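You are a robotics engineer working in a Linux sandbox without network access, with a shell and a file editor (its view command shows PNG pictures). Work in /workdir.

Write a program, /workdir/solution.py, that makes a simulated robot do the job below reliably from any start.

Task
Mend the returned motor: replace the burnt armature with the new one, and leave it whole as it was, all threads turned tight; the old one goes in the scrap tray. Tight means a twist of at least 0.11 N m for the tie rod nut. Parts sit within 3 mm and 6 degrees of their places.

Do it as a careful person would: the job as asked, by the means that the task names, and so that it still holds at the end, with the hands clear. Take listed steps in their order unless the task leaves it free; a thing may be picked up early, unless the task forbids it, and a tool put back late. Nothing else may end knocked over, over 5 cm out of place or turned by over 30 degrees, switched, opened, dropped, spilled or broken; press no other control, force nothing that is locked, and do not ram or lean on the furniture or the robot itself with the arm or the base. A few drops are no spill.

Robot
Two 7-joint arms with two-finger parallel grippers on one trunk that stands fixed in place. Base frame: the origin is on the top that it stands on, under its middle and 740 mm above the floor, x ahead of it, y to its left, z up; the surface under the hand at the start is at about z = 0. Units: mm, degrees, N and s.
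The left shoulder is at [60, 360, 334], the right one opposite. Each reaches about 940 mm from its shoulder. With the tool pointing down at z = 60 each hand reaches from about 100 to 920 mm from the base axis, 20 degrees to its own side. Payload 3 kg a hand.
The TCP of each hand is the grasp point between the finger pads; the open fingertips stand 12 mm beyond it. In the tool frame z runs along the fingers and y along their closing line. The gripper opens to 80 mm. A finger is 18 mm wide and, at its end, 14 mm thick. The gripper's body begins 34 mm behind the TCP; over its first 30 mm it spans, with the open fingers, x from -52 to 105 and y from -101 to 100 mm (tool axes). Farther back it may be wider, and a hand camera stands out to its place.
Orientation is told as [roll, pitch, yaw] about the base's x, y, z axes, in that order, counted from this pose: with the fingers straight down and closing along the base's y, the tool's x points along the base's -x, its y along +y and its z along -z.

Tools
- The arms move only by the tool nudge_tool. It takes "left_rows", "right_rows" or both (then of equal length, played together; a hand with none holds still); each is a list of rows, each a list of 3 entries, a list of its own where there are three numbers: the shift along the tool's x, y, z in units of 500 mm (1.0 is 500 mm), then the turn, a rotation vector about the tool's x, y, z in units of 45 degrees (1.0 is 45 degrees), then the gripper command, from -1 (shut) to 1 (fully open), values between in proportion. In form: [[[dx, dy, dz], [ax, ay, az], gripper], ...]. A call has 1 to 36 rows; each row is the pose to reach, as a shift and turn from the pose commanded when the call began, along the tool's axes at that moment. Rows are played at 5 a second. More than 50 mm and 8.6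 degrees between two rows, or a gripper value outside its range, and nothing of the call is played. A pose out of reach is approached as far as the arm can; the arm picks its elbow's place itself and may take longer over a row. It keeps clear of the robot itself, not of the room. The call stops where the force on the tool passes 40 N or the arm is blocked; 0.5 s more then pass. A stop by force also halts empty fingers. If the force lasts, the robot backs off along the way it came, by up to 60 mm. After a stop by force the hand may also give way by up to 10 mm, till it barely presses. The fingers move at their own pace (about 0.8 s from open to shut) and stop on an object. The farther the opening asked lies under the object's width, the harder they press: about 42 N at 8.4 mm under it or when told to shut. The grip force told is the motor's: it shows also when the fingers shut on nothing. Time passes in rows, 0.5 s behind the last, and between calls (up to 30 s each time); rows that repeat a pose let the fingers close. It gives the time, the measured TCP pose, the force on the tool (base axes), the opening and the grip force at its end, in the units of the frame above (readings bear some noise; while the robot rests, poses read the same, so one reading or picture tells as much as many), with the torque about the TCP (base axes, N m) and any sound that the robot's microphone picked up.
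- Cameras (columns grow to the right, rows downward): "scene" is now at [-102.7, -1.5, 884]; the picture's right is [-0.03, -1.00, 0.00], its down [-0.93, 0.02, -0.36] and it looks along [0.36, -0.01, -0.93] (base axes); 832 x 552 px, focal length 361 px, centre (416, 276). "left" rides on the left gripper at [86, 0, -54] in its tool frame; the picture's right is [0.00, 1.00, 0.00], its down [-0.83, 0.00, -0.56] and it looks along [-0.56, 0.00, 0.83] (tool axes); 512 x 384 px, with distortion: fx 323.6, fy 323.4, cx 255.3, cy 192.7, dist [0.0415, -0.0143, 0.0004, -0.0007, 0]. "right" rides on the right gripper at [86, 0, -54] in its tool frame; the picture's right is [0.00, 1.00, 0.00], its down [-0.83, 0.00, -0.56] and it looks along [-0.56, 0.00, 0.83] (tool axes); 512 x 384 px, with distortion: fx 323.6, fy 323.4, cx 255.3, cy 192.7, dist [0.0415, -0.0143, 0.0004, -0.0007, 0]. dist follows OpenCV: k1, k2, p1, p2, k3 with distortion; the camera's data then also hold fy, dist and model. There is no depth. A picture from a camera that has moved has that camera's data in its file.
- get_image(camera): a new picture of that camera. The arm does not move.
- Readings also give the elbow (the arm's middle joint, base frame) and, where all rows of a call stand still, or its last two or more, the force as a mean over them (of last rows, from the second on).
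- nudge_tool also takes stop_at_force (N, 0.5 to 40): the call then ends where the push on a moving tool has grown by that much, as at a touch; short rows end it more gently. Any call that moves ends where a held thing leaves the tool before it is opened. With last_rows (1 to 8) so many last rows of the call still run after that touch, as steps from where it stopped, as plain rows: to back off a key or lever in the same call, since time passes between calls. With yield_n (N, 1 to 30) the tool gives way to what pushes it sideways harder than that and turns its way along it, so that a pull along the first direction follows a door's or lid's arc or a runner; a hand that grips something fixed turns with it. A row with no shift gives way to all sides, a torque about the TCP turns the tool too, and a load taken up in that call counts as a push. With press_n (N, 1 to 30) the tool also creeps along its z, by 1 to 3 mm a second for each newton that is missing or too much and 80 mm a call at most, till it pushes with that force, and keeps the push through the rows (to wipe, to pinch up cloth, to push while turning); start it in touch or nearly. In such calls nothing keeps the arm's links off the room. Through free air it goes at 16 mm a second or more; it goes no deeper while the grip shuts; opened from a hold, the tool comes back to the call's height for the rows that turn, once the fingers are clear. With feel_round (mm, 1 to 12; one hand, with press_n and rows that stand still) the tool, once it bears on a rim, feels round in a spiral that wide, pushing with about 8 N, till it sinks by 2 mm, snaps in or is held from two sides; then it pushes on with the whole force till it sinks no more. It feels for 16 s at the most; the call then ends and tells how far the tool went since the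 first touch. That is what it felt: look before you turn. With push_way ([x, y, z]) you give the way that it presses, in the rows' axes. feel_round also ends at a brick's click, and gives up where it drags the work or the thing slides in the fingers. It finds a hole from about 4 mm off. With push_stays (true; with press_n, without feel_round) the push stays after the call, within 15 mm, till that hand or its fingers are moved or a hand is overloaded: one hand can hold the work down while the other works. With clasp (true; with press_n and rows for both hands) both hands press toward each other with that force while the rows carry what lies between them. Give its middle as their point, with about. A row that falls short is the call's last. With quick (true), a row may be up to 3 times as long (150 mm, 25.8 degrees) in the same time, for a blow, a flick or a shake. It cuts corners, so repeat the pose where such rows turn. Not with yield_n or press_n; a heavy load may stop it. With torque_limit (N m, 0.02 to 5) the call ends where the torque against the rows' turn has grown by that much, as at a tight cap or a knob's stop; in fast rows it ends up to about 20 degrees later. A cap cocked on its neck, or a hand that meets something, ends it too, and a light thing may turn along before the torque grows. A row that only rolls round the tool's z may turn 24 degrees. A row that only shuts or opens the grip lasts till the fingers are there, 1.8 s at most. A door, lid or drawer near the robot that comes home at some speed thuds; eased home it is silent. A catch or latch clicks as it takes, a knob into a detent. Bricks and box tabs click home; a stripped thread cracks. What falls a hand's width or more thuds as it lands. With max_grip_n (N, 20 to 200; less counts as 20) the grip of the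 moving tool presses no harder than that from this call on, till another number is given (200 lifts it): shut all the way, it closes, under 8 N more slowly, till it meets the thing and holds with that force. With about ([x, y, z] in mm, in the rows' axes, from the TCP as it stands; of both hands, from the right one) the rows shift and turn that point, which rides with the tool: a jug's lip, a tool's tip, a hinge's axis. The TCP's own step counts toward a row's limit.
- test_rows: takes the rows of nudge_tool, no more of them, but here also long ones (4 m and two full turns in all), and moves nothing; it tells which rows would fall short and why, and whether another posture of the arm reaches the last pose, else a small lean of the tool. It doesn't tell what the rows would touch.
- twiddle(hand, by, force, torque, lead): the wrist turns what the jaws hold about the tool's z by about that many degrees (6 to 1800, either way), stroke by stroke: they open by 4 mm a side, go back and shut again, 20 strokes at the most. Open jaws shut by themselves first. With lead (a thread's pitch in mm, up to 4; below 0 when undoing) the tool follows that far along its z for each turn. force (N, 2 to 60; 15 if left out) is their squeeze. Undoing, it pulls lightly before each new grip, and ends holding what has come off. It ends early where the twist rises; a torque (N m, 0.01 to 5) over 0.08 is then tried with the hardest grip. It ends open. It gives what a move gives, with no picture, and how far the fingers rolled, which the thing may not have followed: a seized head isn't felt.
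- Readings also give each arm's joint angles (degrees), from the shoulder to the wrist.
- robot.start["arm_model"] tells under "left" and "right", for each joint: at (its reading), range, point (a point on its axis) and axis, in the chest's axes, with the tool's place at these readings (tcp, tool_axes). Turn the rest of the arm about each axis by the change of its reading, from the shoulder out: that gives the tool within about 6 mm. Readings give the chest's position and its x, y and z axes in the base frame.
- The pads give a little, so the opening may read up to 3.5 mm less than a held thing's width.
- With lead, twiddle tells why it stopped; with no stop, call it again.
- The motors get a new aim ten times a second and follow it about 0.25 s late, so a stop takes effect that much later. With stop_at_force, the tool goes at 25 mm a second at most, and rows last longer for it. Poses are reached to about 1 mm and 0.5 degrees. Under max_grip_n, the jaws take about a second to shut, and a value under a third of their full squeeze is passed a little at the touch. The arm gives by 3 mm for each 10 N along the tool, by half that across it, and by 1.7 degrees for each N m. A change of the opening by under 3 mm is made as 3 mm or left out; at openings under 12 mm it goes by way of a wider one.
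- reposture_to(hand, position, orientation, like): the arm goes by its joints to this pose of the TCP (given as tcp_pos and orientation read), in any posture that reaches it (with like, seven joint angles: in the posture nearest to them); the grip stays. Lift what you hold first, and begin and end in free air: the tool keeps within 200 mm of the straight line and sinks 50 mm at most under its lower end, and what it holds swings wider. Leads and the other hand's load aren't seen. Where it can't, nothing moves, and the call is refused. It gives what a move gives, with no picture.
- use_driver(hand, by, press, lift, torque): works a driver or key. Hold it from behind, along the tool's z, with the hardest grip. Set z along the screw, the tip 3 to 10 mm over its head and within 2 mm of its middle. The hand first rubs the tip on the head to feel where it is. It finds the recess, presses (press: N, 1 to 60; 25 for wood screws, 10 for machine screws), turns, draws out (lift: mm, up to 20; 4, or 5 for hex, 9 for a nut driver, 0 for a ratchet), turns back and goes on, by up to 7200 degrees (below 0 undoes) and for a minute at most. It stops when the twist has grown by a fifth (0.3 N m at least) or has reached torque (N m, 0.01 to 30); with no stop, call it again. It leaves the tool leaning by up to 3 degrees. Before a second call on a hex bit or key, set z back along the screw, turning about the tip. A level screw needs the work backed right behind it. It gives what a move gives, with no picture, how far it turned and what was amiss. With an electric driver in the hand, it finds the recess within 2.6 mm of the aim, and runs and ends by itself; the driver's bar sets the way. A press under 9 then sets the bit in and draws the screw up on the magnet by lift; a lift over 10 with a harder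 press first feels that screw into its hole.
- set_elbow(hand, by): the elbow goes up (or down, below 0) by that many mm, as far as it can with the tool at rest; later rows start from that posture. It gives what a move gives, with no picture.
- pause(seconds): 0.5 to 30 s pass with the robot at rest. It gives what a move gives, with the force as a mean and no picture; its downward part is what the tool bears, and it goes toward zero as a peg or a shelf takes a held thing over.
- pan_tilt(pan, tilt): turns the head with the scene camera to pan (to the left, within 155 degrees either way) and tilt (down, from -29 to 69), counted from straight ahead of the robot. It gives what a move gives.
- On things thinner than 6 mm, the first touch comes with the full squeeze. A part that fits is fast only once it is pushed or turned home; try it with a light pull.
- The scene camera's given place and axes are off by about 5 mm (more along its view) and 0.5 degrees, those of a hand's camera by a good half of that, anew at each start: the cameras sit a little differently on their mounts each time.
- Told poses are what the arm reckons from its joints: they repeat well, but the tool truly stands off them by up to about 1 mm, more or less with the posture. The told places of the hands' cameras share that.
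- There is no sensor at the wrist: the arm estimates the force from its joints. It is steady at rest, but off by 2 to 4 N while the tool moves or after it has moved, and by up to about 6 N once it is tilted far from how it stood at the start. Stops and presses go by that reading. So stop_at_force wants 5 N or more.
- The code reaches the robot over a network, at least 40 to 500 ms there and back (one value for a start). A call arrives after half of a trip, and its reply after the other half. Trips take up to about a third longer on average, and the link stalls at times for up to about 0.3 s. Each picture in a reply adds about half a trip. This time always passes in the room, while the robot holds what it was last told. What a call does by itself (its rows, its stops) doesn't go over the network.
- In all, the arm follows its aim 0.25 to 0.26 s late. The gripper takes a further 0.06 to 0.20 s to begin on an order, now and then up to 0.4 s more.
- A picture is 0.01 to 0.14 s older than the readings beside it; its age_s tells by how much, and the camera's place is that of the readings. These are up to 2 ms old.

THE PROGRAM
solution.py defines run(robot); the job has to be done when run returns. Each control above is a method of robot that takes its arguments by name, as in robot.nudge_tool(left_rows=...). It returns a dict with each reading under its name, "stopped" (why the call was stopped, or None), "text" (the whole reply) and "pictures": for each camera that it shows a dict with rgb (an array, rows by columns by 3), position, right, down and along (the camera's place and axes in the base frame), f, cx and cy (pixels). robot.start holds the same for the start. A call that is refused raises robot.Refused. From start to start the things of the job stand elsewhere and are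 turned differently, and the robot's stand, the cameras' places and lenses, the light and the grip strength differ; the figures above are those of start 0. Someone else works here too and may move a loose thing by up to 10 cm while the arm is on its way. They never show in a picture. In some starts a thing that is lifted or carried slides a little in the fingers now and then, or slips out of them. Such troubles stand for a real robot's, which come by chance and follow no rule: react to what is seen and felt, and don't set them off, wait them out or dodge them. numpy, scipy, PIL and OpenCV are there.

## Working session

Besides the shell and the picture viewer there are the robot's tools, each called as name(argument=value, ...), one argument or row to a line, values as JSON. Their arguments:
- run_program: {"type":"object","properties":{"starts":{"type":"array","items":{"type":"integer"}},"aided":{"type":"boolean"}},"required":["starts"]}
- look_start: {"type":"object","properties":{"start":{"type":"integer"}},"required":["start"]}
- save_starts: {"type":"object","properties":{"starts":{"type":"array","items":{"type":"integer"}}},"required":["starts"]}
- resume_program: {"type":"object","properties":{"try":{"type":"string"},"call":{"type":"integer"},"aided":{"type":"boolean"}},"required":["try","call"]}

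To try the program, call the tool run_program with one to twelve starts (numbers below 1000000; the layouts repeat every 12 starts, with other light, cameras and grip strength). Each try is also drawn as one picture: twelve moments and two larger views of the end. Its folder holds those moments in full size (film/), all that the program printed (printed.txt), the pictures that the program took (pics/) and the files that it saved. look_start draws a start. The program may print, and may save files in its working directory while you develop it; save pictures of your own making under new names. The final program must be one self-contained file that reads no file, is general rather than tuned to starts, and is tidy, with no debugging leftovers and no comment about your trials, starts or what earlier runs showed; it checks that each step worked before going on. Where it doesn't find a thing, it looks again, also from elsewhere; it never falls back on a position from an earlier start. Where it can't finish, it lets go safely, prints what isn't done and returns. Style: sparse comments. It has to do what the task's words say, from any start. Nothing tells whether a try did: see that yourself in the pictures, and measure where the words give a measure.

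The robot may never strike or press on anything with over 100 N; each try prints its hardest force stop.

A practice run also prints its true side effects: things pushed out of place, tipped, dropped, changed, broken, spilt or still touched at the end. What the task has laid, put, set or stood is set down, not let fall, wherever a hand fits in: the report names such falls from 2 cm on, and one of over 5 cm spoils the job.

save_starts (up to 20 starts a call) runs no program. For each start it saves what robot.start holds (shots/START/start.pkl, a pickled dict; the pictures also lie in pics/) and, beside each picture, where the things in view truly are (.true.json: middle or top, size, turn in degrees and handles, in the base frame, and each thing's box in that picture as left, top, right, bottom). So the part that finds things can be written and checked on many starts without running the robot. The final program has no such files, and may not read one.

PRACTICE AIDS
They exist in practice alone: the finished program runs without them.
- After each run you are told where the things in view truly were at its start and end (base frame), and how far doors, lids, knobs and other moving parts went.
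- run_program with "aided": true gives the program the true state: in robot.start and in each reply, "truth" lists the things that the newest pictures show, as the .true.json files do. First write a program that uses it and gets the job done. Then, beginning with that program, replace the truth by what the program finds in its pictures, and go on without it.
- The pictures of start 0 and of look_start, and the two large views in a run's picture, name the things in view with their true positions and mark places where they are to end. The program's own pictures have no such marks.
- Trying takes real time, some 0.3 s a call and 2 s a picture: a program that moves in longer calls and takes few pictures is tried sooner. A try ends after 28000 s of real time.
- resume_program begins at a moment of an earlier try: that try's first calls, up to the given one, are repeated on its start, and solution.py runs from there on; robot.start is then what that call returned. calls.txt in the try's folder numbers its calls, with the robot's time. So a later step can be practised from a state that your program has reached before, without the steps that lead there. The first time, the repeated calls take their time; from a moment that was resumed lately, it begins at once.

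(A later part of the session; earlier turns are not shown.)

```bash
cd /workdir && cat src/3_bench.py; sed -n 1,260p src/4_job.py
```

```text
def box_distance(*beyond):
    """Signed distance to a box, from how far a point lies beyond each pair of its faces."""
    return np.sqrt(sum(np.maximum(b, 0) ** 2 for b in beyond)) + np.minimum(np.maximum.reduce(beyond), 0)


class Grasp(namedtuple('Grasp', 'site width opening yaw pitch roll cost', defaults=[0.0] * 4)):
    """A way to hold a thing; the TCP's site and the hand's yaw are counted in the thing's own frame."""

    def pose(self, place, yaw):
        return place + turn(yaw) @ self.site, frame(yaw + self.yaw, self.pitch, self.roll)


def armature_grasps():
    """Ways to pick a lying armature out of a tight place.

    The skew ones straighten it as the jaws shut; the last ones pinch the ends of its core, above the shaft.
    """
    grasps = []
    sites = ((0, 30, 20, 0.6, 0), (31, 12.5, 20, 0.7, 4), (-36, 5, 30, 0.95, 8), (47, 5, 30, 0.75, 11))
    for site, width, most_skew, widening, cost in sites:
        for skew in range(-most_skew, most_skew + 1, 10):
            opening = width + 14 + widening * abs(skew)
            for yaw in (skew, skew + 180):
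                for pitch, roll in ((0, 0), (0, -12), (0, 12), (-15, 0), (15, 0)):
                    height = 17.5 + abs(roll) / 75 * (opening / 2 + 14) + abs(pitch) / 10
                    grasps.append(Grasp(np.array([site, 0, height]), width, opening, yaw, pitch, roll,
                                        cost + abs(skew) / 8 + abs(roll) / 3 + abs(pitch) / 6))
    return grasps + [Grasp((35 + abs(pitch) / 14) * UP, 30, 50, yaw, pitch, 0, 12 + abs(pitch) / 6)
                     for yaw in (90, 270) for pitch in (0, -18, 18, 35)]


def round_grasps(part):
    """Ways to take a part off the bench; all but those that cost nothing serve only to move it into the open."""
    sides = [(yaw, part.width, 0) for yaw in range(0, 360, 12)]
    if part.shape.period:
        sides = [(skew + half, part.width, abs(skew) / 5 + half / 180) for skew in range(-30, 31, 10) for half in (0, 180)]
        sides += [(yaw, 2 * ROD + 12, 9) for yaw in (90, 270)]
    grasps = []
    for (yaw, width, cost), pitch, shift in product(sides, (0, -12, 12, -20, 20, -27, 27, 35), (0, -5, 5)):
        cost += abs(pitch) / 3 + abs(shift)
        grasps.append(Grasp((part.hang + abs(pitch) / 12) * UP + shift * along(yaw), width,
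                            min(width + (12 if cost else 16), 80), yaw, pitch, 0, cost and cost + 15))
    return grasps


def tipping_grasp(part, yaw, pitch):
    """Taken at one pitch and put down at another, a small part is tipped over."""
    return Grasp(7 * UP - frame(yaw, pitch) @ [-4.5, 0, 8] + (pitch < 0) * 2 * UP, part.width, part.width + 16, yaw, pitch)


class Bench:
    """Where the things stand, and how much room they leave."""

    # Each thing's bulk, as boxes of length, width and height.
    BULK = {'motor': [(146, 98, 6), (98, 70, 36), (46, 46, 116), (60, 34, 116), (77, 16, 130)],
            'stand': [(104, 40, 36), (148, 22, 7)],
            'tray': [(172, 122, 30)], 'left bin': [(170, 160, 70)], 'right bin': [(170, 160, 70)],
            'armature': [(112, 8, 19), (72, 14, 22), (36, 30, 30)], 'old armature': [(112, 20, 25), (80, 74, 44)],
            'shield': [(74, 45, 27)], 'ring': [(74, 44, 12)], 'bearing': [(19, 19, 7)], 'spacer': [(12, 12, 8)],
            'first nut': [(15, 15, 14)], 'second nut': [(15, 15, 14)]}
    UNKNOWN = [(40, 40, 40)]

    def __init__(self, things=()):
        self.things = dict(things)
        self.failed = []  # poses at which a grasp has gone wrong

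    def room(self, points, without=()):
        """The least distance from the points (last axis but one) to anything on the bench."""
        x, y, z = np.moveaxis(np.float32(points), -1, 0)
        shoulders = np.hypot(np.hypot(np.maximum(abs(x - 60) - 70, 0), abs(y) - 360), z - 334) - 62
        gaps = np.minimum.reduce([np.hypot(x, y) - 55, np.hypot(x - 60, abs(y) - 360) - 85, shoulders, 600 - x])
        for name, fit in self.things.items():
            if name in without:
                continue
            c, s, _ = map(float, along(fit.yaw))
            dx, dy = x - float(fit.place[0]), y - float(fit.place[1])
            u, v = c * dx + s * dy, abs(c * dy - s * dx)
            if name == 'leaflet':
                gaps = np.minimum(gaps, box_distance(np.maximum(0.57 * z - 0.82 * u, z - 270), -u, v - 215) - 5)
            else:
                for length, width, height in self.BULK.get(name, self.UNKNOWN):
                    gaps = np.minimum(gaps, box_distance(abs(u) - length / 2, v - width / 2, z - height))
        return gaps.min(-1)

    def vacant(self, places):
        """Whether a loose thing may lie at these places."""
        inside = (places[..., 0] > -110) & (abs(places[..., 1]) < 640)
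        return inside & (self.room(places[..., None, :] * [1, 1, 0] + 8 * UP, set(self.things) - {'leaflet'}) > 0)

    def blot(self, view, names):
        """Takes these things out of a view, so that they are not mistaken for another; flat plates stay."""
        for name in names:
            boxes = [block(*np.add(box, [6, 6, 2])) for box in self.BULK.get(name, []) if box[2] > 6]
            for piece in LEAFLET.layers[0][1] if name == 'leaflet' else boxes:
                view.blot(piece @ turn(self.things[name].yaw).T + self.things[name].place)
        return view

    def hand_room(self, places, axes, opening, without=()):
        return self.room(np.asarray(places)[..., None, :] + hand_points(opening) @ axes.T, without)

    def merit(self, arm, grasp, places, yaw, without=()):
        """Rates a grasp of a thing that lies at these places; below 0 it is too tight or too awkward."""
        tool, axes = grasp.pose(places, yaw)
        ease = arm.ease(tool, yaw + grasp.yaw, axes)
        room = self.hand_room(tool, axes, grasp.opening, without)
        failures = sum(np.linalg.norm(tool - place, axis=-1) < 10
                       for place, other in self.failed if np.trace(axes.T @ other) > 2.95)
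        return np.minimum(room, 20) + np.minimum(ease / 3, 3 + np.minimum(ease, 30) / 15) - 5 - grasp.cost - 15 * failures

    def reaches(self, arm, place, axes):
        poses = self.route(arm, place + 45 * UP, axes)
        return poses is not None and arm.can_follow(poses + [(place, axes)])

    def best_grasp(self, arm, grasps, name):
        fit = self.things[name]
        grasps = [grasp for grasp in grasps if self.hand_room(*grasp.pose(*fit[1:]), grasp.opening, [name]) > -2]
        grasps.sort(key=lambda grasp: -self.merit(arm, grasp, fit.place, fit.yaw, [name]))
        for _ in range(2 if grasps else 0):
            for grasp in grasps[:6] + grasps[6::len(grasps) // 14 + 1]:
                if self.reaches(arm, *grasp.pose(fit.place, fit.yaw)):
                    return grasp
            self.straighten(arm)
        raise Cramped(f'the {arm.name} hand has no room at the {name}')

    def free_spots(self, name, uses, keep_clear=None):
        """Places and turns for a thing, the best first, at which each (arm, grasp) of uses can handle it."""
        grid = np.array([[x, y, 0] for x in range(100, 500, 12) for y in range(-330, 470, 12)], float)
        grid = grid[self.room(grid[:, None] + UP, [name]) > 12]
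        length, width, height = np.max(self.BULK[name], 0)
        outline = np.array([[x * length / 2, y * width / 2, 1] for x in np.linspace(-1, 1, 7) for y in (-1, 0, 1)])
        spin = self.room(grid[:, None] + post(115, 190, 190)[:48:2]) - 5
        spin = np.minimum(spin, (np.hypot(grid[:, 0] - 60, grid[:, 1] + 360) - 230) / 3)
        way = np.linspace(grid, self.things['motor'].place, 12, axis=1) + UP
        near = np.hypot(*(way[:, -1] - grid)[:, :2].T) / 80
        if name != 'armature':
            near = 2 * near + 6 * (self.room(way, set(self.things) - {'tray'}) < 20)
        if keep_clear is not None:
            low = keep_clear[keep_clear[:, 2] < height + 10]
            spin = np.minimum(spin, np.linalg.norm((grid[:, None] - low)[..., :2], axis=-1).min(1) - length / 2 - 10)
        yaws, scores = range(0, 360, 30), []
        for yaw in yaws:
            around = self.room(grid[:, None] + outline @ turn(yaw).T, [name]) - 15
            merits = [self.merit(arm, grasp, grid, yaw, [name]) for arm, grasp in uses]
            scores.append(np.minimum.reduce(merits + [around, np.minimum(spin, 16)]) - near)
        return [Fit(scores[k][i], grid[i], yaws[k])
                for k, i in zip(*np.unravel_index(np.argsort(-np.array(scores), None)[:2000], np.shape(scores)))]

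    def spin_height(self, place, least):
        """The lowest height at which a hand can turn all the way round over a place, if there is one."""
        for z in least + np.arange(0, 150, 15):
            if min(self.hand_room(level(place, z), frame(yaw), 60) for yaw in range(0, 360, 30)) > 15:
                return z
        return None

    def look_at(self, arm, place, distance, avoid=None):
        """A picture of a place, from as steeply above as the arm allows and if need be from another side."""
        poses = []
        for yaw, pitch, further in product(range(0, 360, 20), (25, 10, -5), (0, 70)):
            axes = frame(yaw, pitch)
            tool = place - axes @ (CAMERA + (distance + further) * SIGHT)
            merit = min(arm.ease(tool, yaw, axes), 50) + 2 * min(self.hand_room(tool, axes, arm.gap), 30)
            if avoid is None or abs(wrap(yaw - avoid)) > 70:
                poses.append((merit + pitch - further / 5 - abs(wrap(yaw - arm.yaw)) / 20, tool, axes))
        self.enter(arm)
        for _, tool, axes in sorted(poses, key=lambda pose: -pose[0])[:32:4]:
            if self.cross(arm, tool, axes):
                break
        return arm.look()

    def route(self, arm, place, axes):
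        """A way up, across and down, as low as is clear for the hand and what hangs from it; None if none is."""
        points = np.vstack([hand_points(arm.gap), post(38, arm.hang, arm.hang)[:48:4] if arm.hang else np.zeros(3)])
        routes = []
        floor, step = (55 + arm.hang, 20) if arm.load else (150, 35)
        lowest = np.clip(floor, *sorted([place[2], arm.aim[2]]))
        for z in np.arange(lowest, max(lowest, 400) + 1, 25):
            start, end = level(arm.aim, max(z, arm.aim[2])), level(place, max(z, place[2]))
            for turning in ((0, 1), (0.5, 1), (0, 0.5), (0.35, 0.65)):
                poses = arm.path(end, axes, step, (start, arm.aim_axes), True, turning)
                room = np.minimum(self.room(np.array([p + points @ a.T for p, a in poses])), 25)
                if start[2] > arm.aim[2] + 1:
                    poses = arm.path(start, arm.aim_axes, 25) + poses
                if z > place[2] + 1:
                    poses += arm.path(place, axes, 25, poses[-1])
                if room.min() > -5:
                    routes.append((room.min() + room.mean() - z / 50, poses))
        routes.sort(key=lambda route: -route[0])
        return next((poses for _, poses in routes[:10] if arm.can_follow(poses)), None)

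    def cross(self, arm, place, axes):
        poses = self.route(arm, place, axes)
        try:
            return bool(poses) and not arm.play(poses)
        except Shortfall:
            return False

    def enter(self, arm):
        """Readies an arm for work on the bench."""
        if apart(arm.aim, arm.rest) < 50:
            arm.reposture(arm.gate)
            if arm.hub is not arm.gate:
                arm.reposture(arm.hub)
        elif arm.wandered() and not arm.load:
            self.straighten(arm)

    def straighten(self, arm):
        if not self.cross(arm, arm.hub, frame(-arm.twist(arm.hub, 0))):
            arm.rise(330)
        arm.reposture(arm.hub)

    def try_travel(self, arm, place, axes):
        if apart(arm.aim, place) > 70:
            self.enter(arm)
        if self.cross(arm, place, axes):
            return True
        self.straighten(arm)
        return self.cross(arm, place, axes)

    def travel(self, arm, place, axes):
        if not self.try_travel(arm, place, axes):
            raise Mishap(f'the {arm.name} hand finds no way to its aim')

    def retire(self, arm):
        if apart(arm.aim, arm.rest) > 50:
            self.travel(arm, arm.gate, frame(-arm.twist(arm.gate, 0)))
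            arm.reposture(arm.rest)


# hang: from the TCP down to the foot of the held part; feeler: the opening at which the fingertips bear on its top.
# entry, on, seat: heights of its foot in the motor where it meets its guide, is surely on it, and is home.
Part = namedtuple('Part', 'shape width height hang feeler entry on seat')
PARTS = {'armature': Part(ARMATURE, 5, 100.7, 97.7, 0, 48, 27, 14),
         'ring': Part(RING, 44, 12, 14, 30, 122, 88, 76),
         'spacer': Part(SPACER, 12, 8, 14.5, 8, 115, 104, 94),
         'bearing': Part(BEARING, 19, 7, 13.5, 8, 115, 113.5, 102),
         'shield': Part(SHIELD, 45, 27, 22, 24, 115, 95, 88),
         **dict.fromkeys(['first nut', 'second nut'], Part(NUT, 14.5, 14, 15, 0, 122, 120.6, 115))}
OLD = 'old armature'
ARMATURES = 'armature', OLD
SHAPES = {OLD: BURNT, 'tray': TRAY, **{name: part.shape for name, part in PARTS.items()}}
NUTS = {'first nut': -ROD, 'second nut': ROD}
LYING = {'spacer': LYING_SPACER, **dict.fromkeys(NUTS, LYING_NUT)}
PITCH, THREAD, STROKE = 0.7, 4.5, 262.0
TIGHT = 0.18
FINGERTIP = 12.1
GROOVE = 5.5  # with this hang the bearing's edge catches in the pads' groove, which holds a hard pull

# Heights on an armature that stands in the motor.
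TIP, CORE, SHAFT_TOP = 14.0, 59.0, 114.7
FINGER_TOP = 72.5  # of the right hand, when it holds the core

# The right hand holds an armature upright with the middle of its core at HANDOVER.
HANDOVER = np.array([320.0, 100.0, 350.0])
UPRIGHT = frame(-90, 115)
WAY_IN = [np.array([400.0, -80.0, 380.0]), HANDOVER - 30 * UPRIGHT[:, 2] - [0, 60, 0], HANDOVER - 30 * UPRIGHT[:, 2]]
BY_CUP = [Grasp(20 * UP, 44, 58, yaw) for yaw in (90, 270)]
SIDE = Grasp(CORE_RADIUS * UP - 2 * frame(180, 25)[:, 2], 30, 46, 180, 25)

# Where a part is tried when it doesn't go on, in the tool frame; it can slide in the fingers only along x.
HOPS = [np.zeros(3)] + [0.9 * along(angle) for angle in (0, 180, 60, 240, 120, 300)]
HOPS += [sign * offset * along(0) for offset in (2, 3.5, 5, 6.5, 8) for sign in (1, -1)]


def at_handover(height):
    """The place at the handover of what stands at this height in the motor."""
    return HANDOVER + (height - CORE) * UP


def usual_grasp(name):
    part = PARTS[name]
    return Grasp(part.hang * UP, part.width, part.width + 16)


class Job:
    def __init__(self, robot):
        self.rig, self.bench = Rig(robot), Bench()
        self.left, self.right, self.things = self.rig.left, self.rig.right, self.bench.things
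        self.loose, self.reserved = {'armature'}, {}
        self.askew = {}  # loose things that are 'lying', 'upturned' or in an 'unclear' position
        self.looked_for, self.doubted, self.seats = set(), [], {}
        self.fell_at, self.scene_shift = HANDOVER, np.zeros(3)

    # Sharing the bench

    def is_sideways(self):
        return self.right.aim_axes[2, 2] > -0.7

    def is_at_handover(self, arm):
        return apart(arm.aim, HANDOVER) < 12 and arm.aim[2] > HANDOVER[2] - 10

    def swing_right(self, angle):
        arm = self.right
        angle -= direction(arm.aim - arm.base) - direction(arm.gate - arm.base)
        if abs(angle) > 3:
            arm.swing(angle)

    def withdraw(self):
        """Takes the right hand back from the handover to its gate."""
        arm = self.right
        if self.is_sideways() and arm.aim[1] > arm.gate[1] + 5:
            for place in WAY_IN[::-1] + [arm.gate]:
                if place[1] < arm.aim[1] - 1:
                    arm.move(place, UPRIGHT, 8 if place is WAY_IN[-1] else 15)

    def present(self):
        """Brings the right hand in sideways to the handover, under the left one."""
        left, right = self.left, self.right
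        if self.is_at_handover(right):
            return
        self.withdraw()
        if not self.is_sideways():
            if apart(right.aim, right.rest) > 50:
                self.bench.travel(right, right.gate, frame(-90))
            right.reposture(right.gate, -90)
            right.move(right.gate, UPRIGHT)
        if not left.load:
            self.bench.travel(left, at_handover(180), frame(180 if right.load == 'armature' else -90))
        self.swing_right(0)
        for place in WAY_IN:
            right.move(place, UPRIGHT, 10 if place is WAY_IN[-1] else 15)
        if right.feel(HANDOVER - 2 * UPRIGHT[:, 2]):
            raise Mishap('the right hand met something at the handover')

    def engage(self, arm):
        """Gets the other hand out of this one's way."""
        left, right = self.left, self.right
        if self.is_sideways():
            if right.load and self.is_at_handover(left):
                left.rise(at_handover(180)[2], 8)
            self.withdraw()
            if right.load and arm is left:
                self.swing_right(-70)
                return arm
            if arm is right:
                self.bench.retire(left)
            self.swing_right(0)
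            right.move(right.gate, frame(-90))
        self.bench.retire(right if arm is left else left)
        return arm

    def hand_for(self, place):
        left, right = (arm.ease(level(place, 15), -arm.twist(place, 0), DOWN_AXES) for arm in (self.left, self.right))
        return self.engage(self.left if left > min(right, 12) or self.right.load else self.right)

    # Looking

    def overview(self, pan):
        self.rig.call('pan_tilt', pan=pan, tilt=62)
        return View(self.rig.call('get_image', camera='scene')['pictures']['scene'], self.scene_shift)

    def survey(self):
        self.things.clear()
        self.scene_shift = np.zeros(3)
        for arm in (self.right, self.left):
            arm.move([min(arm.aim[0], 470), arm.aim[1], max(arm.aim[2], 320)], step=25)
            self.bench.retire(arm)
        middle, needed = np.array([250.0, 0.0, 0.0]), {'motor', 'tray', 'armature', 'leaflet'}
        for pan in (0, 20, -20):
            scene = self.overview(pan)
            leaflet = scene.match(LEAFLET, middle + [120, -100, 0], np.arange(-30, 31, 3.0), 280, 4, 8)
            sights = {'motor': scene.search(MOTOR, middle, 300), 'tray': scene.search(TRAY, middle, 420),
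                      'armature': scene.search(ARMATURE, middle, 420),
                      'leaflet': scene.refine(LEAFLET, leaflet.place, leaflet.yaw, 20),
                      'left bin': scene.match(BIN, middle + [290, 480, 0], [0.0], 220, 4, 8),
                      'right bin': scene.match(BIN, middle - [-290, 580, 0], [0.0], 220, 4, 8)}
            self.things.update({name: fit for name, fit in sights.items()
                                if fit.score > 0.27 and name not in self.things})
            if needed <= set(self.things):
                break
        if 'motor' not in self.things:
            raise Mishap('the motor is not in sight')

        rough = self.things['motor']
        self.bench.travel(self.left, level(rough.place, 300), frame(-90))
        view = self.left.look()
        stand = view.search(STAND, rough.place, 300)
        motor = self.calibrate(view.search(MOTOR, rough.place, 40))
        self.scene_shift = motor.place - rough.place
        for name, fit in self.things.items():
            self.things[name] = fit._replace(place=fit.place + self.scene_shift)
        self.things['motor'] = motor._replace(yaw=wrap(motor.yaw + 90, 180) - 90)
        if stand.score > 0.5:
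            self.things['stand'] = stand
        for name in sorted({'tray', 'armature'} - set(self.things)):
            self.find(name, self.sightings(name, middle))

    def views(self, arm, place, top):
        """Two pictures with the hand half a turn apart, so that errors of the camera's mount cancel.

        Where the hand has no room to turn, there is only one.
        """
        z, middle, count = self.bench.spin_height(place, top + 56), -arm.twist(place, 0), 0
        if z is not None:
            pitch = max(0.0, 27 - np.degrees(np.arctan2(86, z + 54 - top)))
            for twist in (90, -90) if arm.wrist > 0 else (-90, 90):
                if self.bench.try_travel(arm, level(place, z), frame(middle + twist, pitch)):
                    count += 1
                    yield arm.look()
        if not count:
            yield self.bench.look_at(arm, level(place, top), 170)

    def calibrate(self, motor):
        """Finds how the left camera truly sits on its hand, from the motor's known size and height."""
        arm = self.left
        arm.camera_shift = np.zeros(3)
        views = [(view.picture, arm.axes) for view in self.views(arm, motor.place, 129)]
        lifts = np.arange(-10.5, 11, 1.5)
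        scores = sum(np.array([view.refine(MOTOR, motor.place + lift * UP, motor.yaw, 14).score for lift in lifts])
                     for view in (View(picture, rows=CLEAR_ROWS) for picture, _ in views))
        arm.camera_shift[2] = np.interp(summit(scores), np.arange(len(lifts)), lifts)
        for _ in range(2):
            fits = [View(picture, axes @ arm.camera_shift, CLEAR_ROWS).locate(MOTOR, motor, 14) for picture, axes in views]
            motor = mean_fit(fits, MOTOR)
            arm.camera_shift += views[0][1].T @ (motor.place - fits[0].place)
        if motor.score < 0.4 or len(views) < 2:
            raise Mishap('the motor is not where it seemed to be')
        return motor

    def measure(self, arm, shape, guess, reach=8.0):
        """The exact place of a thing near a guess, if it is there and both views agree on it."""
        fits = []
        for view in self.views(arm, guess.place, guess.place[2] + height_of(shape)):
            fits.append(view.locate(shape, fits[0] if fits else guess, reach))
            if fits[-1].score < shape.least:
                return None
        return mean_fit(fits, shape) if apart(fits[0].place, fits[-1].place) < (6 if arm is self.left else 14) else None

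    def isolate(self, view, name):
        others = {'motor', 'stand', 'leaflet', 'left bin', 'right bin', 'tray', *self.loose} - {name}
        return self.bench.blot(view, others & set(self.things) - ({'tray'} if name in ARMATURES else set()))

    def hunt(self, last, everywhere):
        """Views from two sides of a thing's last place, then of the whole bench: (view, middle, reach)."""
        arm = self.right if last[1] < -300 and last[0] > 300 and not self.right.load else self.left
        for count in range(2):
            yield self.bench.look_at(self.engage(arm), last, 330, arm.yaw if count else None), last, 200
        if everywhere:
            self.bench.retire(self.engage(self.left))
            for y in (-250, 250):
                yield self.overview(y / 15), np.array([230.0, y, 0.0]), 370
            places = [np.array([x, y, 0.0]) for x in (130, 350) for y in (-280, -80, 120, 320)]
            for place in sorted(places, key=partial(apart, last)):
                yield self.bench.look_at(self.engage(self.left), place, 330), place, 200

    def sightings(self, name, last, everywhere=True):
        for view, middle, reach in self.hunt(level(last, 0), everywhere):
            self.isolate(view, name)
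            for _ in range(2):
                fit = view.search(SHAPES[name], middle, reach, self.bench.vacant)
                if fit.score < SEEN:
                    break
                yield fit
                view.blot(post(12, 0, 14) + fit.place)

    def look_over(self, arm, name, guess):
        """Looks straight down on a thing that may lie anyhow, and notes how it does."""
        shape = SHAPES[name]
        view = self.isolate(self.bench.look_at(arm, level(guess.place, 10), 150 if name in LYING else 210), name)
        fit = view.search(shape, guess.place, 25)
        if fit.score < 0.8 * shape.least:
            return None
        self.askew[name] = 'unclear'
        if name in LYING and view.discord(shape, fit) > 2:
            self.askew[name] = 'lying'
            return view.trace(LYING[name], fit.place)
        return fit

    def examine(self, arm, name, guess):
        fit = None if name in self.askew else self.measure(arm, SHAPES[name], guess, 14)
        rough = fit or self.look_over(arm, name, guess)
        if rough and self.askew.get(name) == 'unclear':
            fit = self.measure(arm, SHAPES[name], rough, 14)
            if fit:
                del self.askew[name]
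            if fit and name in NUTS:
                view = arm.look()
                if view.discord(UPTURNED_NUT, fit) < view.discord(NUT, fit):
                    self.askew[name] = 'upturned'
            if name == 'shield':
                view = arm.look()
                if view.locate(UPTURNED_SHIELD, rough, 14).score > view.locate(SHIELD, rough, 14).score:
                    self.askew[name] = 'upturned'
        return fit or rough

    def find(self, name, guesses=None):
        """Measures where a loose thing lies and tells which hand is over it."""
```

```bash
cd /workdir && sed -n 261,780p src/4_job.py
```

```text
        if guesses is None:
            guesses = chain([self.things[name]], self.sightings(name, self.things[name].place))
        for guess in guesses:
            arm = self.hand_for(guess.place)
            fit = self.examine(arm, name, guess)
            if fit:
                self.things[name] = fit
                return arm
        raise Unseen(f'the {name} is not in sight')

    def confirm(self, arm, name, slack=8):
        """A last look before the hand goes down, unless a doubt of this place has already proved wrong."""
        fit = self.things[name]
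        check = arm.look().refine(SHAPES[name], fit.place, fit.yaw, 1.5 * slack)
        if check.score < SEEN or apart(check.place, fit.place) > slack:
            if all(apart(fit.place, place) > 0.7 * slack for place in self.doubted):
                self.doubted.append(fit.place)
                raise Mishap(f'the {name} seems to have moved')

    # Handling things on the bench

    def take(self, arm, name, grasp, slack=2.5):
        place, axes = grasp.pose(*self.things[name][1:])
        self.bench.failed.append((place, axes))
        arm.jaws(grasp.opening)
        self.bench.travel(arm, place + 45 * UP, axes)
        if name not in self.askew:
            self.confirm(arm, name)
        if arm.feel(place) and arm.place[2] > place[2] + (8 if name in self.askew else 3):
            self.askew[name] = 'unclear'
            raise Mishap(f'the hand met something beside the {name}')
        skew = wrap(grasp.yaw, 90) * (name in ARMATURES)
        arm.close_on(grasp.width, min(slack + 1, 0.7 * grasp.width), slack + 0.5 * abs(skew))
        self.bench.failed.pop()
        arm.hold(name, self.things.pop(name), grasp._replace(yaw=grasp.yaw - skew))
        self.loose.remove(name)
        arm.rise(place[2] + 40, 8)

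    def pick(self, arm, name, grasps):
        """Takes a thing in whichever of these ways there is room for, with the other hand if need be."""
        other = self.right if arm is self.left else self.left
        try:
            grasp = self.bench.best_grasp(arm, grasps, name)
        except Cramped:
            if other.load:
                raise
            arm = self.engage(other)
            self.bench.enter(arm)
            grasp = self.bench.best_grasp(arm, grasps, name)
        self.take(arm, name, grasp, 6)
        return arm

    def set_down(self, arm, spot, grasp):
        name, (place, axes) = arm.load, grasp.pose(spot.place, spot.yaw)
        self.bench.travel(arm, place + 35 * UP, axes)
        arm.feel(level(place, max(place[2] - 2, 1 - (hand_points(arm.gap) @ axes[2]).min())))
        if arm.place[2] > place[2] + 5 + 0.55 * grasp.width:
            self.things[f'obstacle {len(self.things)}'] = spot
            raise Mishap(f'something lies in the way of the {name}')
        self.things[name] = spot
        self.reserved.pop(name, None)
        self.loose.add(name)
        arm.release(arm.gap + 16)
        arm.rise(place[2] + 45, 10)

    def spot_for(self, name, uses):
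        """A free place at which each (arm, grasp) of uses can handle the thing; the first puts it there."""
        arm, grasp = uses[0]
        self.bench.enter(arm)
        keep_clear = None
        if name != 'armature' and 'armature' in self.things:
            place, axes = SIDE.pose(*self.things['armature'][1:])
            keep_clear = place + hand_points(SIDE.opening) @ axes.T
        tried = []
        for spot in Bench({**self.reserved, **self.things}).free_spots(name, uses, keep_clear):
            if all(apart(spot.place, other.place) + abs(wrap(spot.yaw - other.yaw)) / 4 > 40 for other in tried):
                if self.bench.reaches(arm, *grasp.pose(spot.place, spot.yaw)):
                    return spot
                tried.append(spot)
        raise Mishap(f'there is no room for the {name}')

    def park(self, arm, next_use=None):
        """Sets the held thing down where it can be taken again."""
        name, grasp = arm.load, arm.grasp
        if name in ARMATURES:
            next_use = self.right, SIDE
        uses = [(self.engage(arm), grasp._replace(cost=0)), next_use or (self.left, usual_grasp(name))]
        self.set_down(arm, self.spot_for(name, uses), grasp)

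    def tip_over(self, arm, name):
        """Gives a small part a quarter turn, a lying nut so that its collar comes down."""
        part = PARTS[name]
        yaws = range(0, 360, 30) if self.askew[name] == 'upturned' else [180] if name in NUTS else [0, 180]
        self.take(arm, name, self.bench.best_grasp(arm, [tipping_grasp(part, yaw, 45) for yaw in yaws], name), 6)
        arm.grasp = tipping_grasp(part, 0, -25)
        self.park(arm, (arm, tipping_grasp(part, 0, 45)))

    def turn_over(self, name):
        """The left hand holds the shield out by its cup, and the right one takes it by its flange."""
        left, right, part, way = self.engage(self.left), self.right, PARTS[name], UPRIGHT[:, 2]
        self.take(left, name, self.bench.best_grasp(left, BY_CUP, name), 6)
        self.bench.travel(left, HANDOVER + 70 * way, frame(0))
        left.move(left.aim, frame(0, 0, -65))
        right.jaws(part.width + 18)
        self.present()
        if left.feel(right.aim + (left.hang + part.hang - part.height) * way):
            raise Mishap(f'the {name} met the right hand')
        right.close_on(part.width, 7, 6)
        right.hold(name, Fit(1, right.place - part.hang * UP, 0), usual_grasp(name))
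        left.release(part.width + 14)
        left.move(HANDOVER + 120 * way, step=8)
        left.move(left.aim + 60 * UP, frame(0))
        self.park(right)

    def fetch(self, name):
        """Takes a part off the bench with the left hand, after standing it up or moving it if need be."""
        part = PARTS[name]
        for _ in range(9):
            arm, next_use = self.find(name), None
            if self.askew.get(name) in ('lying', 'upturned'):
                try:
                    self.turn_over(name) if name == 'shield' else self.tip_over(arm, name)
                    continue
                except Cramped:
                    next_use = self.left, BY_CUP[0] if name == 'shield' else tipping_grasp(part, 180, 45)
            arm = self.pick(self.engage(arm), name, round_grasps(part))
            if arm is self.left and name not in self.askew and arm.grasp.cost == 0 and abs(arm.gap - part.width) < 3:
                return
            self.park(arm, next_use)
        raise Mishap(f'the {name} does not stay upright')

    def pick_armature(self, arm, name):
        """The ring on the old armature leaves only its core and its long end free."""
        grasps = armature_grasps()
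        if name == OLD and 'ring' not in self.loose:
            grasps = [grasp for grasp in grasps if grasp.site[0] <= 0 and abs(wrap(grasp.yaw, 180)) <= 10]
        return self.pick(arm, name, grasps)

    def is_ready(self, name):
        fit = self.things[name]
        return name not in self.askew and self.bench.merit(self.right, SIDE, fit.place, fit.yaw, [name]) >= 6

    def lay_ready(self, name):
        """Sees to it that the right hand can take an armature by its core."""
        if name not in self.loose:
            raise Unseen(f'the {name} is lost')
        arm = self.find(name)
        if not self.is_ready(name):
            self.park(self.pick_armature(arm, name))
            self.askew.pop(name, None)
            self.find(name)

    def take_by_core(self, name):
        self.lay_ready(name)
        self.take(self.engage(self.right), name, SIDE)

    def plan_bench(self):
        if 'armature' not in self.loose or not self.is_ready('armature'):
            self.lay_ready('armature')
        for name in ('ring', 'shield'):
            self.reserved[name] = self.spot_for(name, [(self.engage(self.left), usual_grasp(name))])

    # Work at the motor

    def site(self, name):
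        motor = self.things['motor']
        return motor.place + NUTS.get(name, 0) * along(motor.yaw)

    def measure_site(self, name):
        """The housing sits loose in its nest, so it is measured anew by its tie rods."""
        motor = self.things['motor']
        if name in NUTS:
            tip = self.measure(self.engage(self.left), ROD_TIP, Fit(0, self.site(name), 0))
            fit = tip and motor._replace(place=motor.place + tip.place - self.site(name))
        else:
            fit = self.measure(self.engage(self.left), RODS, motor)
        if not fit:
            raise Mishap('the tie rods are not in sight')
        self.things['motor'] = fit

    def touch(self, place, yaw, opening, lowest, force=7.0):
        """Lowers the left fingertips from a place, tells the height at which they stopped, and comes back."""
        arm = self.left
        self.bench.travel(arm, place, frame(yaw))
        arm.jaws(opening)
        arm.feel(level(place, lowest + FINGERTIP), force, 1.5)
        height = arm.place[2] - FINGERTIP
        arm.rise(max(place[2], arm.aim[2] + 10), 10)
        return height

    def probe(self, name, force=7.0):
        """Presses on a part in the motor and tells the height of its foot."""
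        part, site = PARTS[name], self.site(name)
        self.engage(self.left)
        foot = self.touch(level(site, 175 if name == 'shield' else 160), self.things['motor'].yaw, part.feeler,
                          part.seat + part.height - 3 - 0.4 * force, force) - part.height
        if foot < (self.seats[name] - 0.8 if name in self.seats else part.seat - 3):
            self.rig.missing = self.rig.missing or {name: site}
            raise Mishap(f'the {name} is not on the motor')
        return foot

    def probe_held(self, yaw):
        """How far the armature at the handover has slid up in the right hand."""
        top = at_handover(SHAFT_TOP)
        return self.touch(at_handover(160), yaw, 0, top[2] - 14, 6) - top[2]

    def grip_at(self, place, yaw, opening):
        arm = self.left
        arm.jaws(opening)
        self.bench.travel(arm, place + 35 * UP, frame(yaw))
        if arm.feel(place):
            raise Mishap('the fingers met something on their way down')
        return arm

    def reach_nut(self, name, foot, twist):
        arm, site = self.left, self.site(name)
        arm.jaws(24)
        self.bench.travel(arm, level(site, 160), frame(twist - arm.twist(site, 0)))
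        if arm.feel(level(site, foot + PARTS[name].hang)):
            raise Mishap(f'the fingers did not pass the {name}')

    def turn_nut(self, name, foot, goal):
        """Runs a nut along its thread from one height to another, stroke by stroke."""
        arm, angle = self.left, (foot - goal) / PITCH * 360
        count = int(abs(angle) / STROKE) + 1
        self.reach_nut(name, foot, angle / count / 2)
        for _ in range(count):
            arm.close_on(PARTS[name].width)
            met = arm.roll(angle / count, PITCH, **({'torque_limit': 0.3} if angle > 0 else {}))
            arm.jaws(24)
            if met:
                break
            arm.roll(-angle / count)

    def unscrew(self, name, foot):
        arm = self.left
        self.turn_nut(name, foot, max(self.seats.setdefault(name, foot) + THREAD, foot + 0.1))
        if not any('come off' in arm.twiddle(by=-720, lead=-PITCH, force=40, torque=0.4)[0] for _ in range(4)):
            raise Mishap(f'the {name} does not come off')

    def take_off(self, name):
        """Takes a part off the motor and sets it down on the bench."""
        arm, part = self.left, PARTS[name]
        if name in self.loose:
            return
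        foot, yaw = self.probe(name), self.things['motor'].yaw
        if name in NUTS:
            self.unscrew(name, foot)
            foot = arm.place[2] - part.hang
        else:
            self.grip_at(level(self.site(name), foot + part.hang), yaw, part.width + 14).close_on(part.width)
        arm.hold(name, Fit(1, level(arm.place, foot), yaw), usual_grasp(name))
        arm.rise(134 + part.hang, 4)
        self.park(arm)

    def hand_over_old(self):
        """The bearing sits tight on the shaft, so armature, spacer and ring come out with it."""
        left, right, part, motor = self.left, self.right, PARTS['bearing'], self.things['motor']
        if OLD in self.loose:
            return
        if not left.load:
            foot = self.probe('bearing')
            self.grip_at(level(motor.place, foot + GROOVE), motor.yaw, part.width + 14).close_on(part.width)
            left.hold(OLD, motor._replace(place=level(motor.place, foot - part.seat + TIP)))
        if not self.is_at_handover(left):
            left.rise(170, 4)
            left.rise(237, 10)
            self.bench.travel(left, at_handover(part.seat + GROOVE), frame(-90))
        right.jaws(52)
        self.present()
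        right.close_on(30)
        right.hold(OLD, Fit(1, at_handover(TIP), 0), SIDE)
        left.hold('bearing', Fit(1, at_handover(part.seat), -90), usual_grasp('bearing'))

    def strip(self, name, foot):
        """Draws a part off the old armature, which the right hand holds."""
        arm, part = self.left, PARTS[name]
        if name in self.loose:
            return
        if OLD in self.loose:
            self.take_by_core(OLD)
        if self.right.load != OLD:
            raise Mishap('the right hand has lost the old armature')
        if not arm.load:
            self.present()
            foot = max(foot + self.probe_held(-90) + 1, FINGER_TOP)
            self.grip_at(at_handover(foot + (GROOVE if name == 'bearing' else part.hang)), -90, 1.8 * part.width + 4)
            self.rig.missing[name] = self.rig.missing.get(name, self.fell_at)
            arm.close_on(part.width, over=32 if name == 'ring' else 2.5)
            del self.rig.missing[name]
            arm.hold(name, Fit(1, at_handover(foot), -90), usual_grasp(name))
        if name == 'bearing':
            arm.move(arm.aim + 35.5 * UP, step=1, free=False)
        elif arm.feel(at_handover(SHAFT_TOP + part.hang + 12)):
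            arm.release(1.8 * part.width + 4)
            raise Mishap(f'the {name} sticks on the shaft')
        self.park(arm)

    def look_into_tray(self, arm):
        """Measures the tray anew and tells whether the old armature lies in it."""
        view = self.bench.look_at(self.engage(arm), self.things['tray'].place, 330)
        tray = view.search(TRAY, self.things['tray'].place, 140)
        if tray.score > SEEN:
            self.things['tray'] = tray
        else:
            tray = self.things['tray']
        fit = view.search(SCRAP, tray.place, 70)
        return fit.score > SCRAP.least and (abs((fit.place - tray.place) @ turn(tray.yaw))[:2] < [65, 45]).all()

    def lay_in_tray(self, arm):
        self.look_into_tray(arm)
        tray, arm.hang = self.things['tray'], 40
        held = SIDE._replace(site=19 * UP, pitch=14) if arm.grasp.pitch >= SIDE.pitch else arm.grasp
        lay = [held._replace(site=turn(half + skew) @ held.site + [x, 0, 4], yaw=held.yaw + half + skew,
                             cost=(abs(skew) + abs(x)) / 10)
               for half in (0, 180) for skew in range(-40, 41, 20) for x in (-18, 0, 18)]
        grasp = self.bench.best_grasp(arm, lay, 'tray')
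        place, axes = grasp.pose(tray.place, tray.yaw)
        self.bench.travel(arm, place + 130 * UP, axes)
        self.confirm(arm, 'tray', 20)
        self.set_down(arm, tray, grasp)

    def scrap_old(self):
        arm = self.right if self.right.load else self.left
        if OLD in self.loose:
            if self.look_into_tray(arm):
                return
            arm = self.pick_armature(self.find(OLD), OLD)
        if arm.load != OLD:
            raise Mishap('the old armature is lost')
        try:
            self.lay_in_tray(arm)
        except Cramped:
            self.park(arm)
            raise
        if not self.look_into_tray(arm):
            raise Mishap('the old armature is not seen in the tray')

    def hand_over_new(self):
        """The left hand takes the shaft crosswise to the right one's jaws, which leaves it straight both ways."""
        left, right, part = self.left, self.right, PARTS['armature']
        self.take_by_core('armature')
        self.present()
        foot = TIP + self.probe_held(180)
        self.grip_at(at_handover(foot + part.hang), 180, 29).close_on(part.width)
        left.hold('armature', Fit(1, level(left.place, at_handover(foot)[2]), 0))
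        right.release(52)

    def lower_onto(self, name):
        """Lowers the held part onto its guide; where it lands on an edge, it tries again close by."""
        arm, part, site = self.engage(self.left), PARTS[name], self.site(name)
        yaw = self.things['motor'].yaw + (wrap(arm.skew, 180) if part.shape.period == 180 else 0)
        axes = frame(STROKE / 2 - arm.twist(site, 0) if name in NUTS else yaw)
        self.bench.travel(arm, level(site, 140 + arm.hang), axes)
        if name == 'bearing':
            # It sinks by only 2 mm before it binds, so its face is first felt against the shaft's end.
            arm.move(level(site, SHAFT_TOP + 10 + arm.hang) + 6 * axes[:, 1], step=8)
            if arm.feel(arm.aim - 16 * UP, 6, 1):
                arm.hang = arm.foot[2] = arm.place[2] - SHAFT_TOP
            arm.move(arm.aim + 8 * UP, step=4, free=False)
        elif arm.feel(level(site, part.entry + 3 + arm.hang)):
            arm.hang = arm.foot[2] = arm.place[2] - part.entry
        for hop in HOPS[:None if name == 'armature' else 9]:
            arm.settle(level(site, part.entry + 2) + axes @ hop, axes, arm.foot)
            arm.feel(level(arm.aim, part.seat + arm.hang - 4), 6, 1.5)
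            if arm.place[2] - arm.hang < part.on:
                return
            arm.move(level(arm.aim, part.entry + 4 + arm.hang), step=4, free=False)
        self.askew[name] = 'unclear'
        raise Mishap(f'the {name} does not go on')

    def fit(self, name):
        arm, part = self.left, PARTS[name]
        if name in self.loose:
            self.measure_site(name)
            if name == 'armature':
                self.hand_over_new()
            else:
                self.fetch(name)
        if arm.load:
            self.lower_onto(name)
            if name == 'bearing':
                arm.feel(level(arm.aim, part.seat + arm.hang - 2), 20, 1)
            if name in NUTS:
                arm.roll(STROKE, PITCH, press_n=5)
                arm.resync()
            arm.release(part.width + 14)
            arm.rise(160, 10)
        foot = self.probe(name, 30 if name == 'bearing' else 7)
        if name in NUTS:
            foot = self.run_down(name, foot)
        if foot > self.seats.get(name, part.seat) + 1.8:
            if name not in ('armature', 'bearing'):
                self.take_off(name)
                self.askew[name] = 'unclear'
            raise Mishap(f'the {name} does not go home')

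    def run_down(self, name, foot):
        """Stops just short of the end shield, which one tight nut alone would tilt."""
        for _ in range(6):
            if foot < self.seats[name] + 0.65 or foot > PARTS[name].on:
                break
            self.turn_nut(name, foot, self.seats[name] + 0.4)
            self.left.rise(160, 10)
            foot = self.probe(name)
        return foot

    def tighten(self):
        """Tightens the nuts in turn, a little at a time, until neither gives any more."""
        arm, firm = self.engage(self.left), 0
        for count, name in enumerate(list(NUTS) * 8):
            self.reach_nut(name, self.seats[name], 100)
            stopped, rolled = arm.twiddle(by=130, lead=PITCH, force=40, torque=TIGHT if count < 10 else 0.8 * TIGHT)
            arm.rise(160, 10)
            if 'twist' in stopped or 'too hard' in stopped:
                firm = firm + 1 if rolled < 40 else 1
            else:
                firm = 0
            if firm == 2:
                return
        raise Mishap('the nuts do not get tight')

    def finish(self):
        fit = self.measure(self.engage(self.left), MOTOR, self.things['motor'])
        self.bench.retire(self.left)
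        if not fit:
            raise Mishap('the motor does not look whole')

    # Troubles

    def free_hands(self):
        """Lifts the hands out of whatever they were at, and sets down what they can."""
        for arm in (self.left, self.right):
            if not arm.load:
                opening, height = (58, at_handover(180)[2]) if self.is_at_handover(arm) else (20, 170)
                arm.jaws(max(arm.gap + 6, opening))
                if not (arm is self.right and self.is_sideways()):
                    arm.rise(height, 8)
        for arm in (self.left, self.right):
            if arm.load in PARTS and arm.grasp:
                arm.rise(134 + arm.hang, 5)
                self.park(arm)

    def clear_shield(self, name):
        """Moves a nut that has fallen onto the end shield to the bench."""
        arm, motor, part = self.engage(self.left), self.things['motor'], PARTS[name]
        view = self.bench.look_at(arm, level(motor.place, part.entry), 150)
        for other in set(NUTS) - self.loose - {name}:
            view.blot(post(9, part.seat, 135) + self.site(other))
        fit = view.search(NUT, level(motor.place, part.seat), 26)
        if fit.score > NUT.least and apart(fit.place, motor.place) < ROD and apart(fit.place, self.site(name)) > 6:
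            self.grip_at(fit.place + part.hang * UP, motor.yaw, part.width + 16).close_on(part.width, 7, 6)
            arm.hold(name, fit, usual_grasp(name))
            arm.rise(134 + part.hang, 4)
            self.park(arm)

    def recover(self):
        self.free_hands()
        for name, last in list(self.rig.missing.items()):
            if name in SHAPES and name not in self.loose:
                first = name not in self.looked_for
                self.looked_for.add(name)
                self.askew[name] = 'unclear'
                self.things.pop(name, None)
                if name in NUTS and first and apart(last, self.things['motor'].place) < 90:
                    self.clear_shield(name)
                try:
                    self.find(name, None if name in self.loose else self.sightings(name, last, not first))
                except Unseen:
                    continue
                self.loose.add(name)
                self.fell_at = self.things[name].place
            self.looked_for.discard(name)
            del self.rig.missing[name]

    def attempt(self, what, step):
        self.rig.missing, self.looked_for = {}, set()
        for count in range(10):
            try:
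                if count:
                    self.recover()
                step()
                return True
            except Mishap as mishap:
                print(f'Trouble in "{what}": {mishap}')
        return False

    def let_go(self, arm):
        if self.engage(arm).load:
            grasp = arm.grasp or Grasp(arm.hang * UP, 30, 46)
            self.set_down(arm, self.spot_for(OLD, [(arm, grasp)]), grasp)
        self.bench.retire(arm)

    def give_up(self):
        for step in [self.free_hands, partial(self.let_go, self.left), partial(self.let_go, self.right)] * 2:
            try:
                step()
            except Mishap as mishap:
                print(f'Trouble in letting go: {mishap}')

    def steps(self):
        return [('find the things', self.survey), ('lay the new armature ready', self.plan_bench),
                *[(f'take off the {name}', partial(self.take_off, name)) for name in (*NUTS, 'shield')],
                ('take out the old armature', self.hand_over_old),
                *[(f'take off the {name}', partial(self.strip, name, foot))
                  for name, foot in (('bearing', 102), ('spacer', 94), ('ring', 73.5))],
                ('scrap the old armature', self.scrap_old),
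                *[(f'fit the {name}', partial(self.fit, name)) for name in PARTS],
                ('tighten the nuts', self.tighten), ('check the motor', self.finish)]


def run(robot):
    job = Job(robot)
    steps = job.steps()
    for count, (what, step) in enumerate(steps):
        if not job.attempt(what, step):
            job.give_up()
            print('Not done:', ', '.join(what for what, _ in steps[count:]))
            return
    print('The motor is mended and the burnt armature is in the scrap tray.')
```

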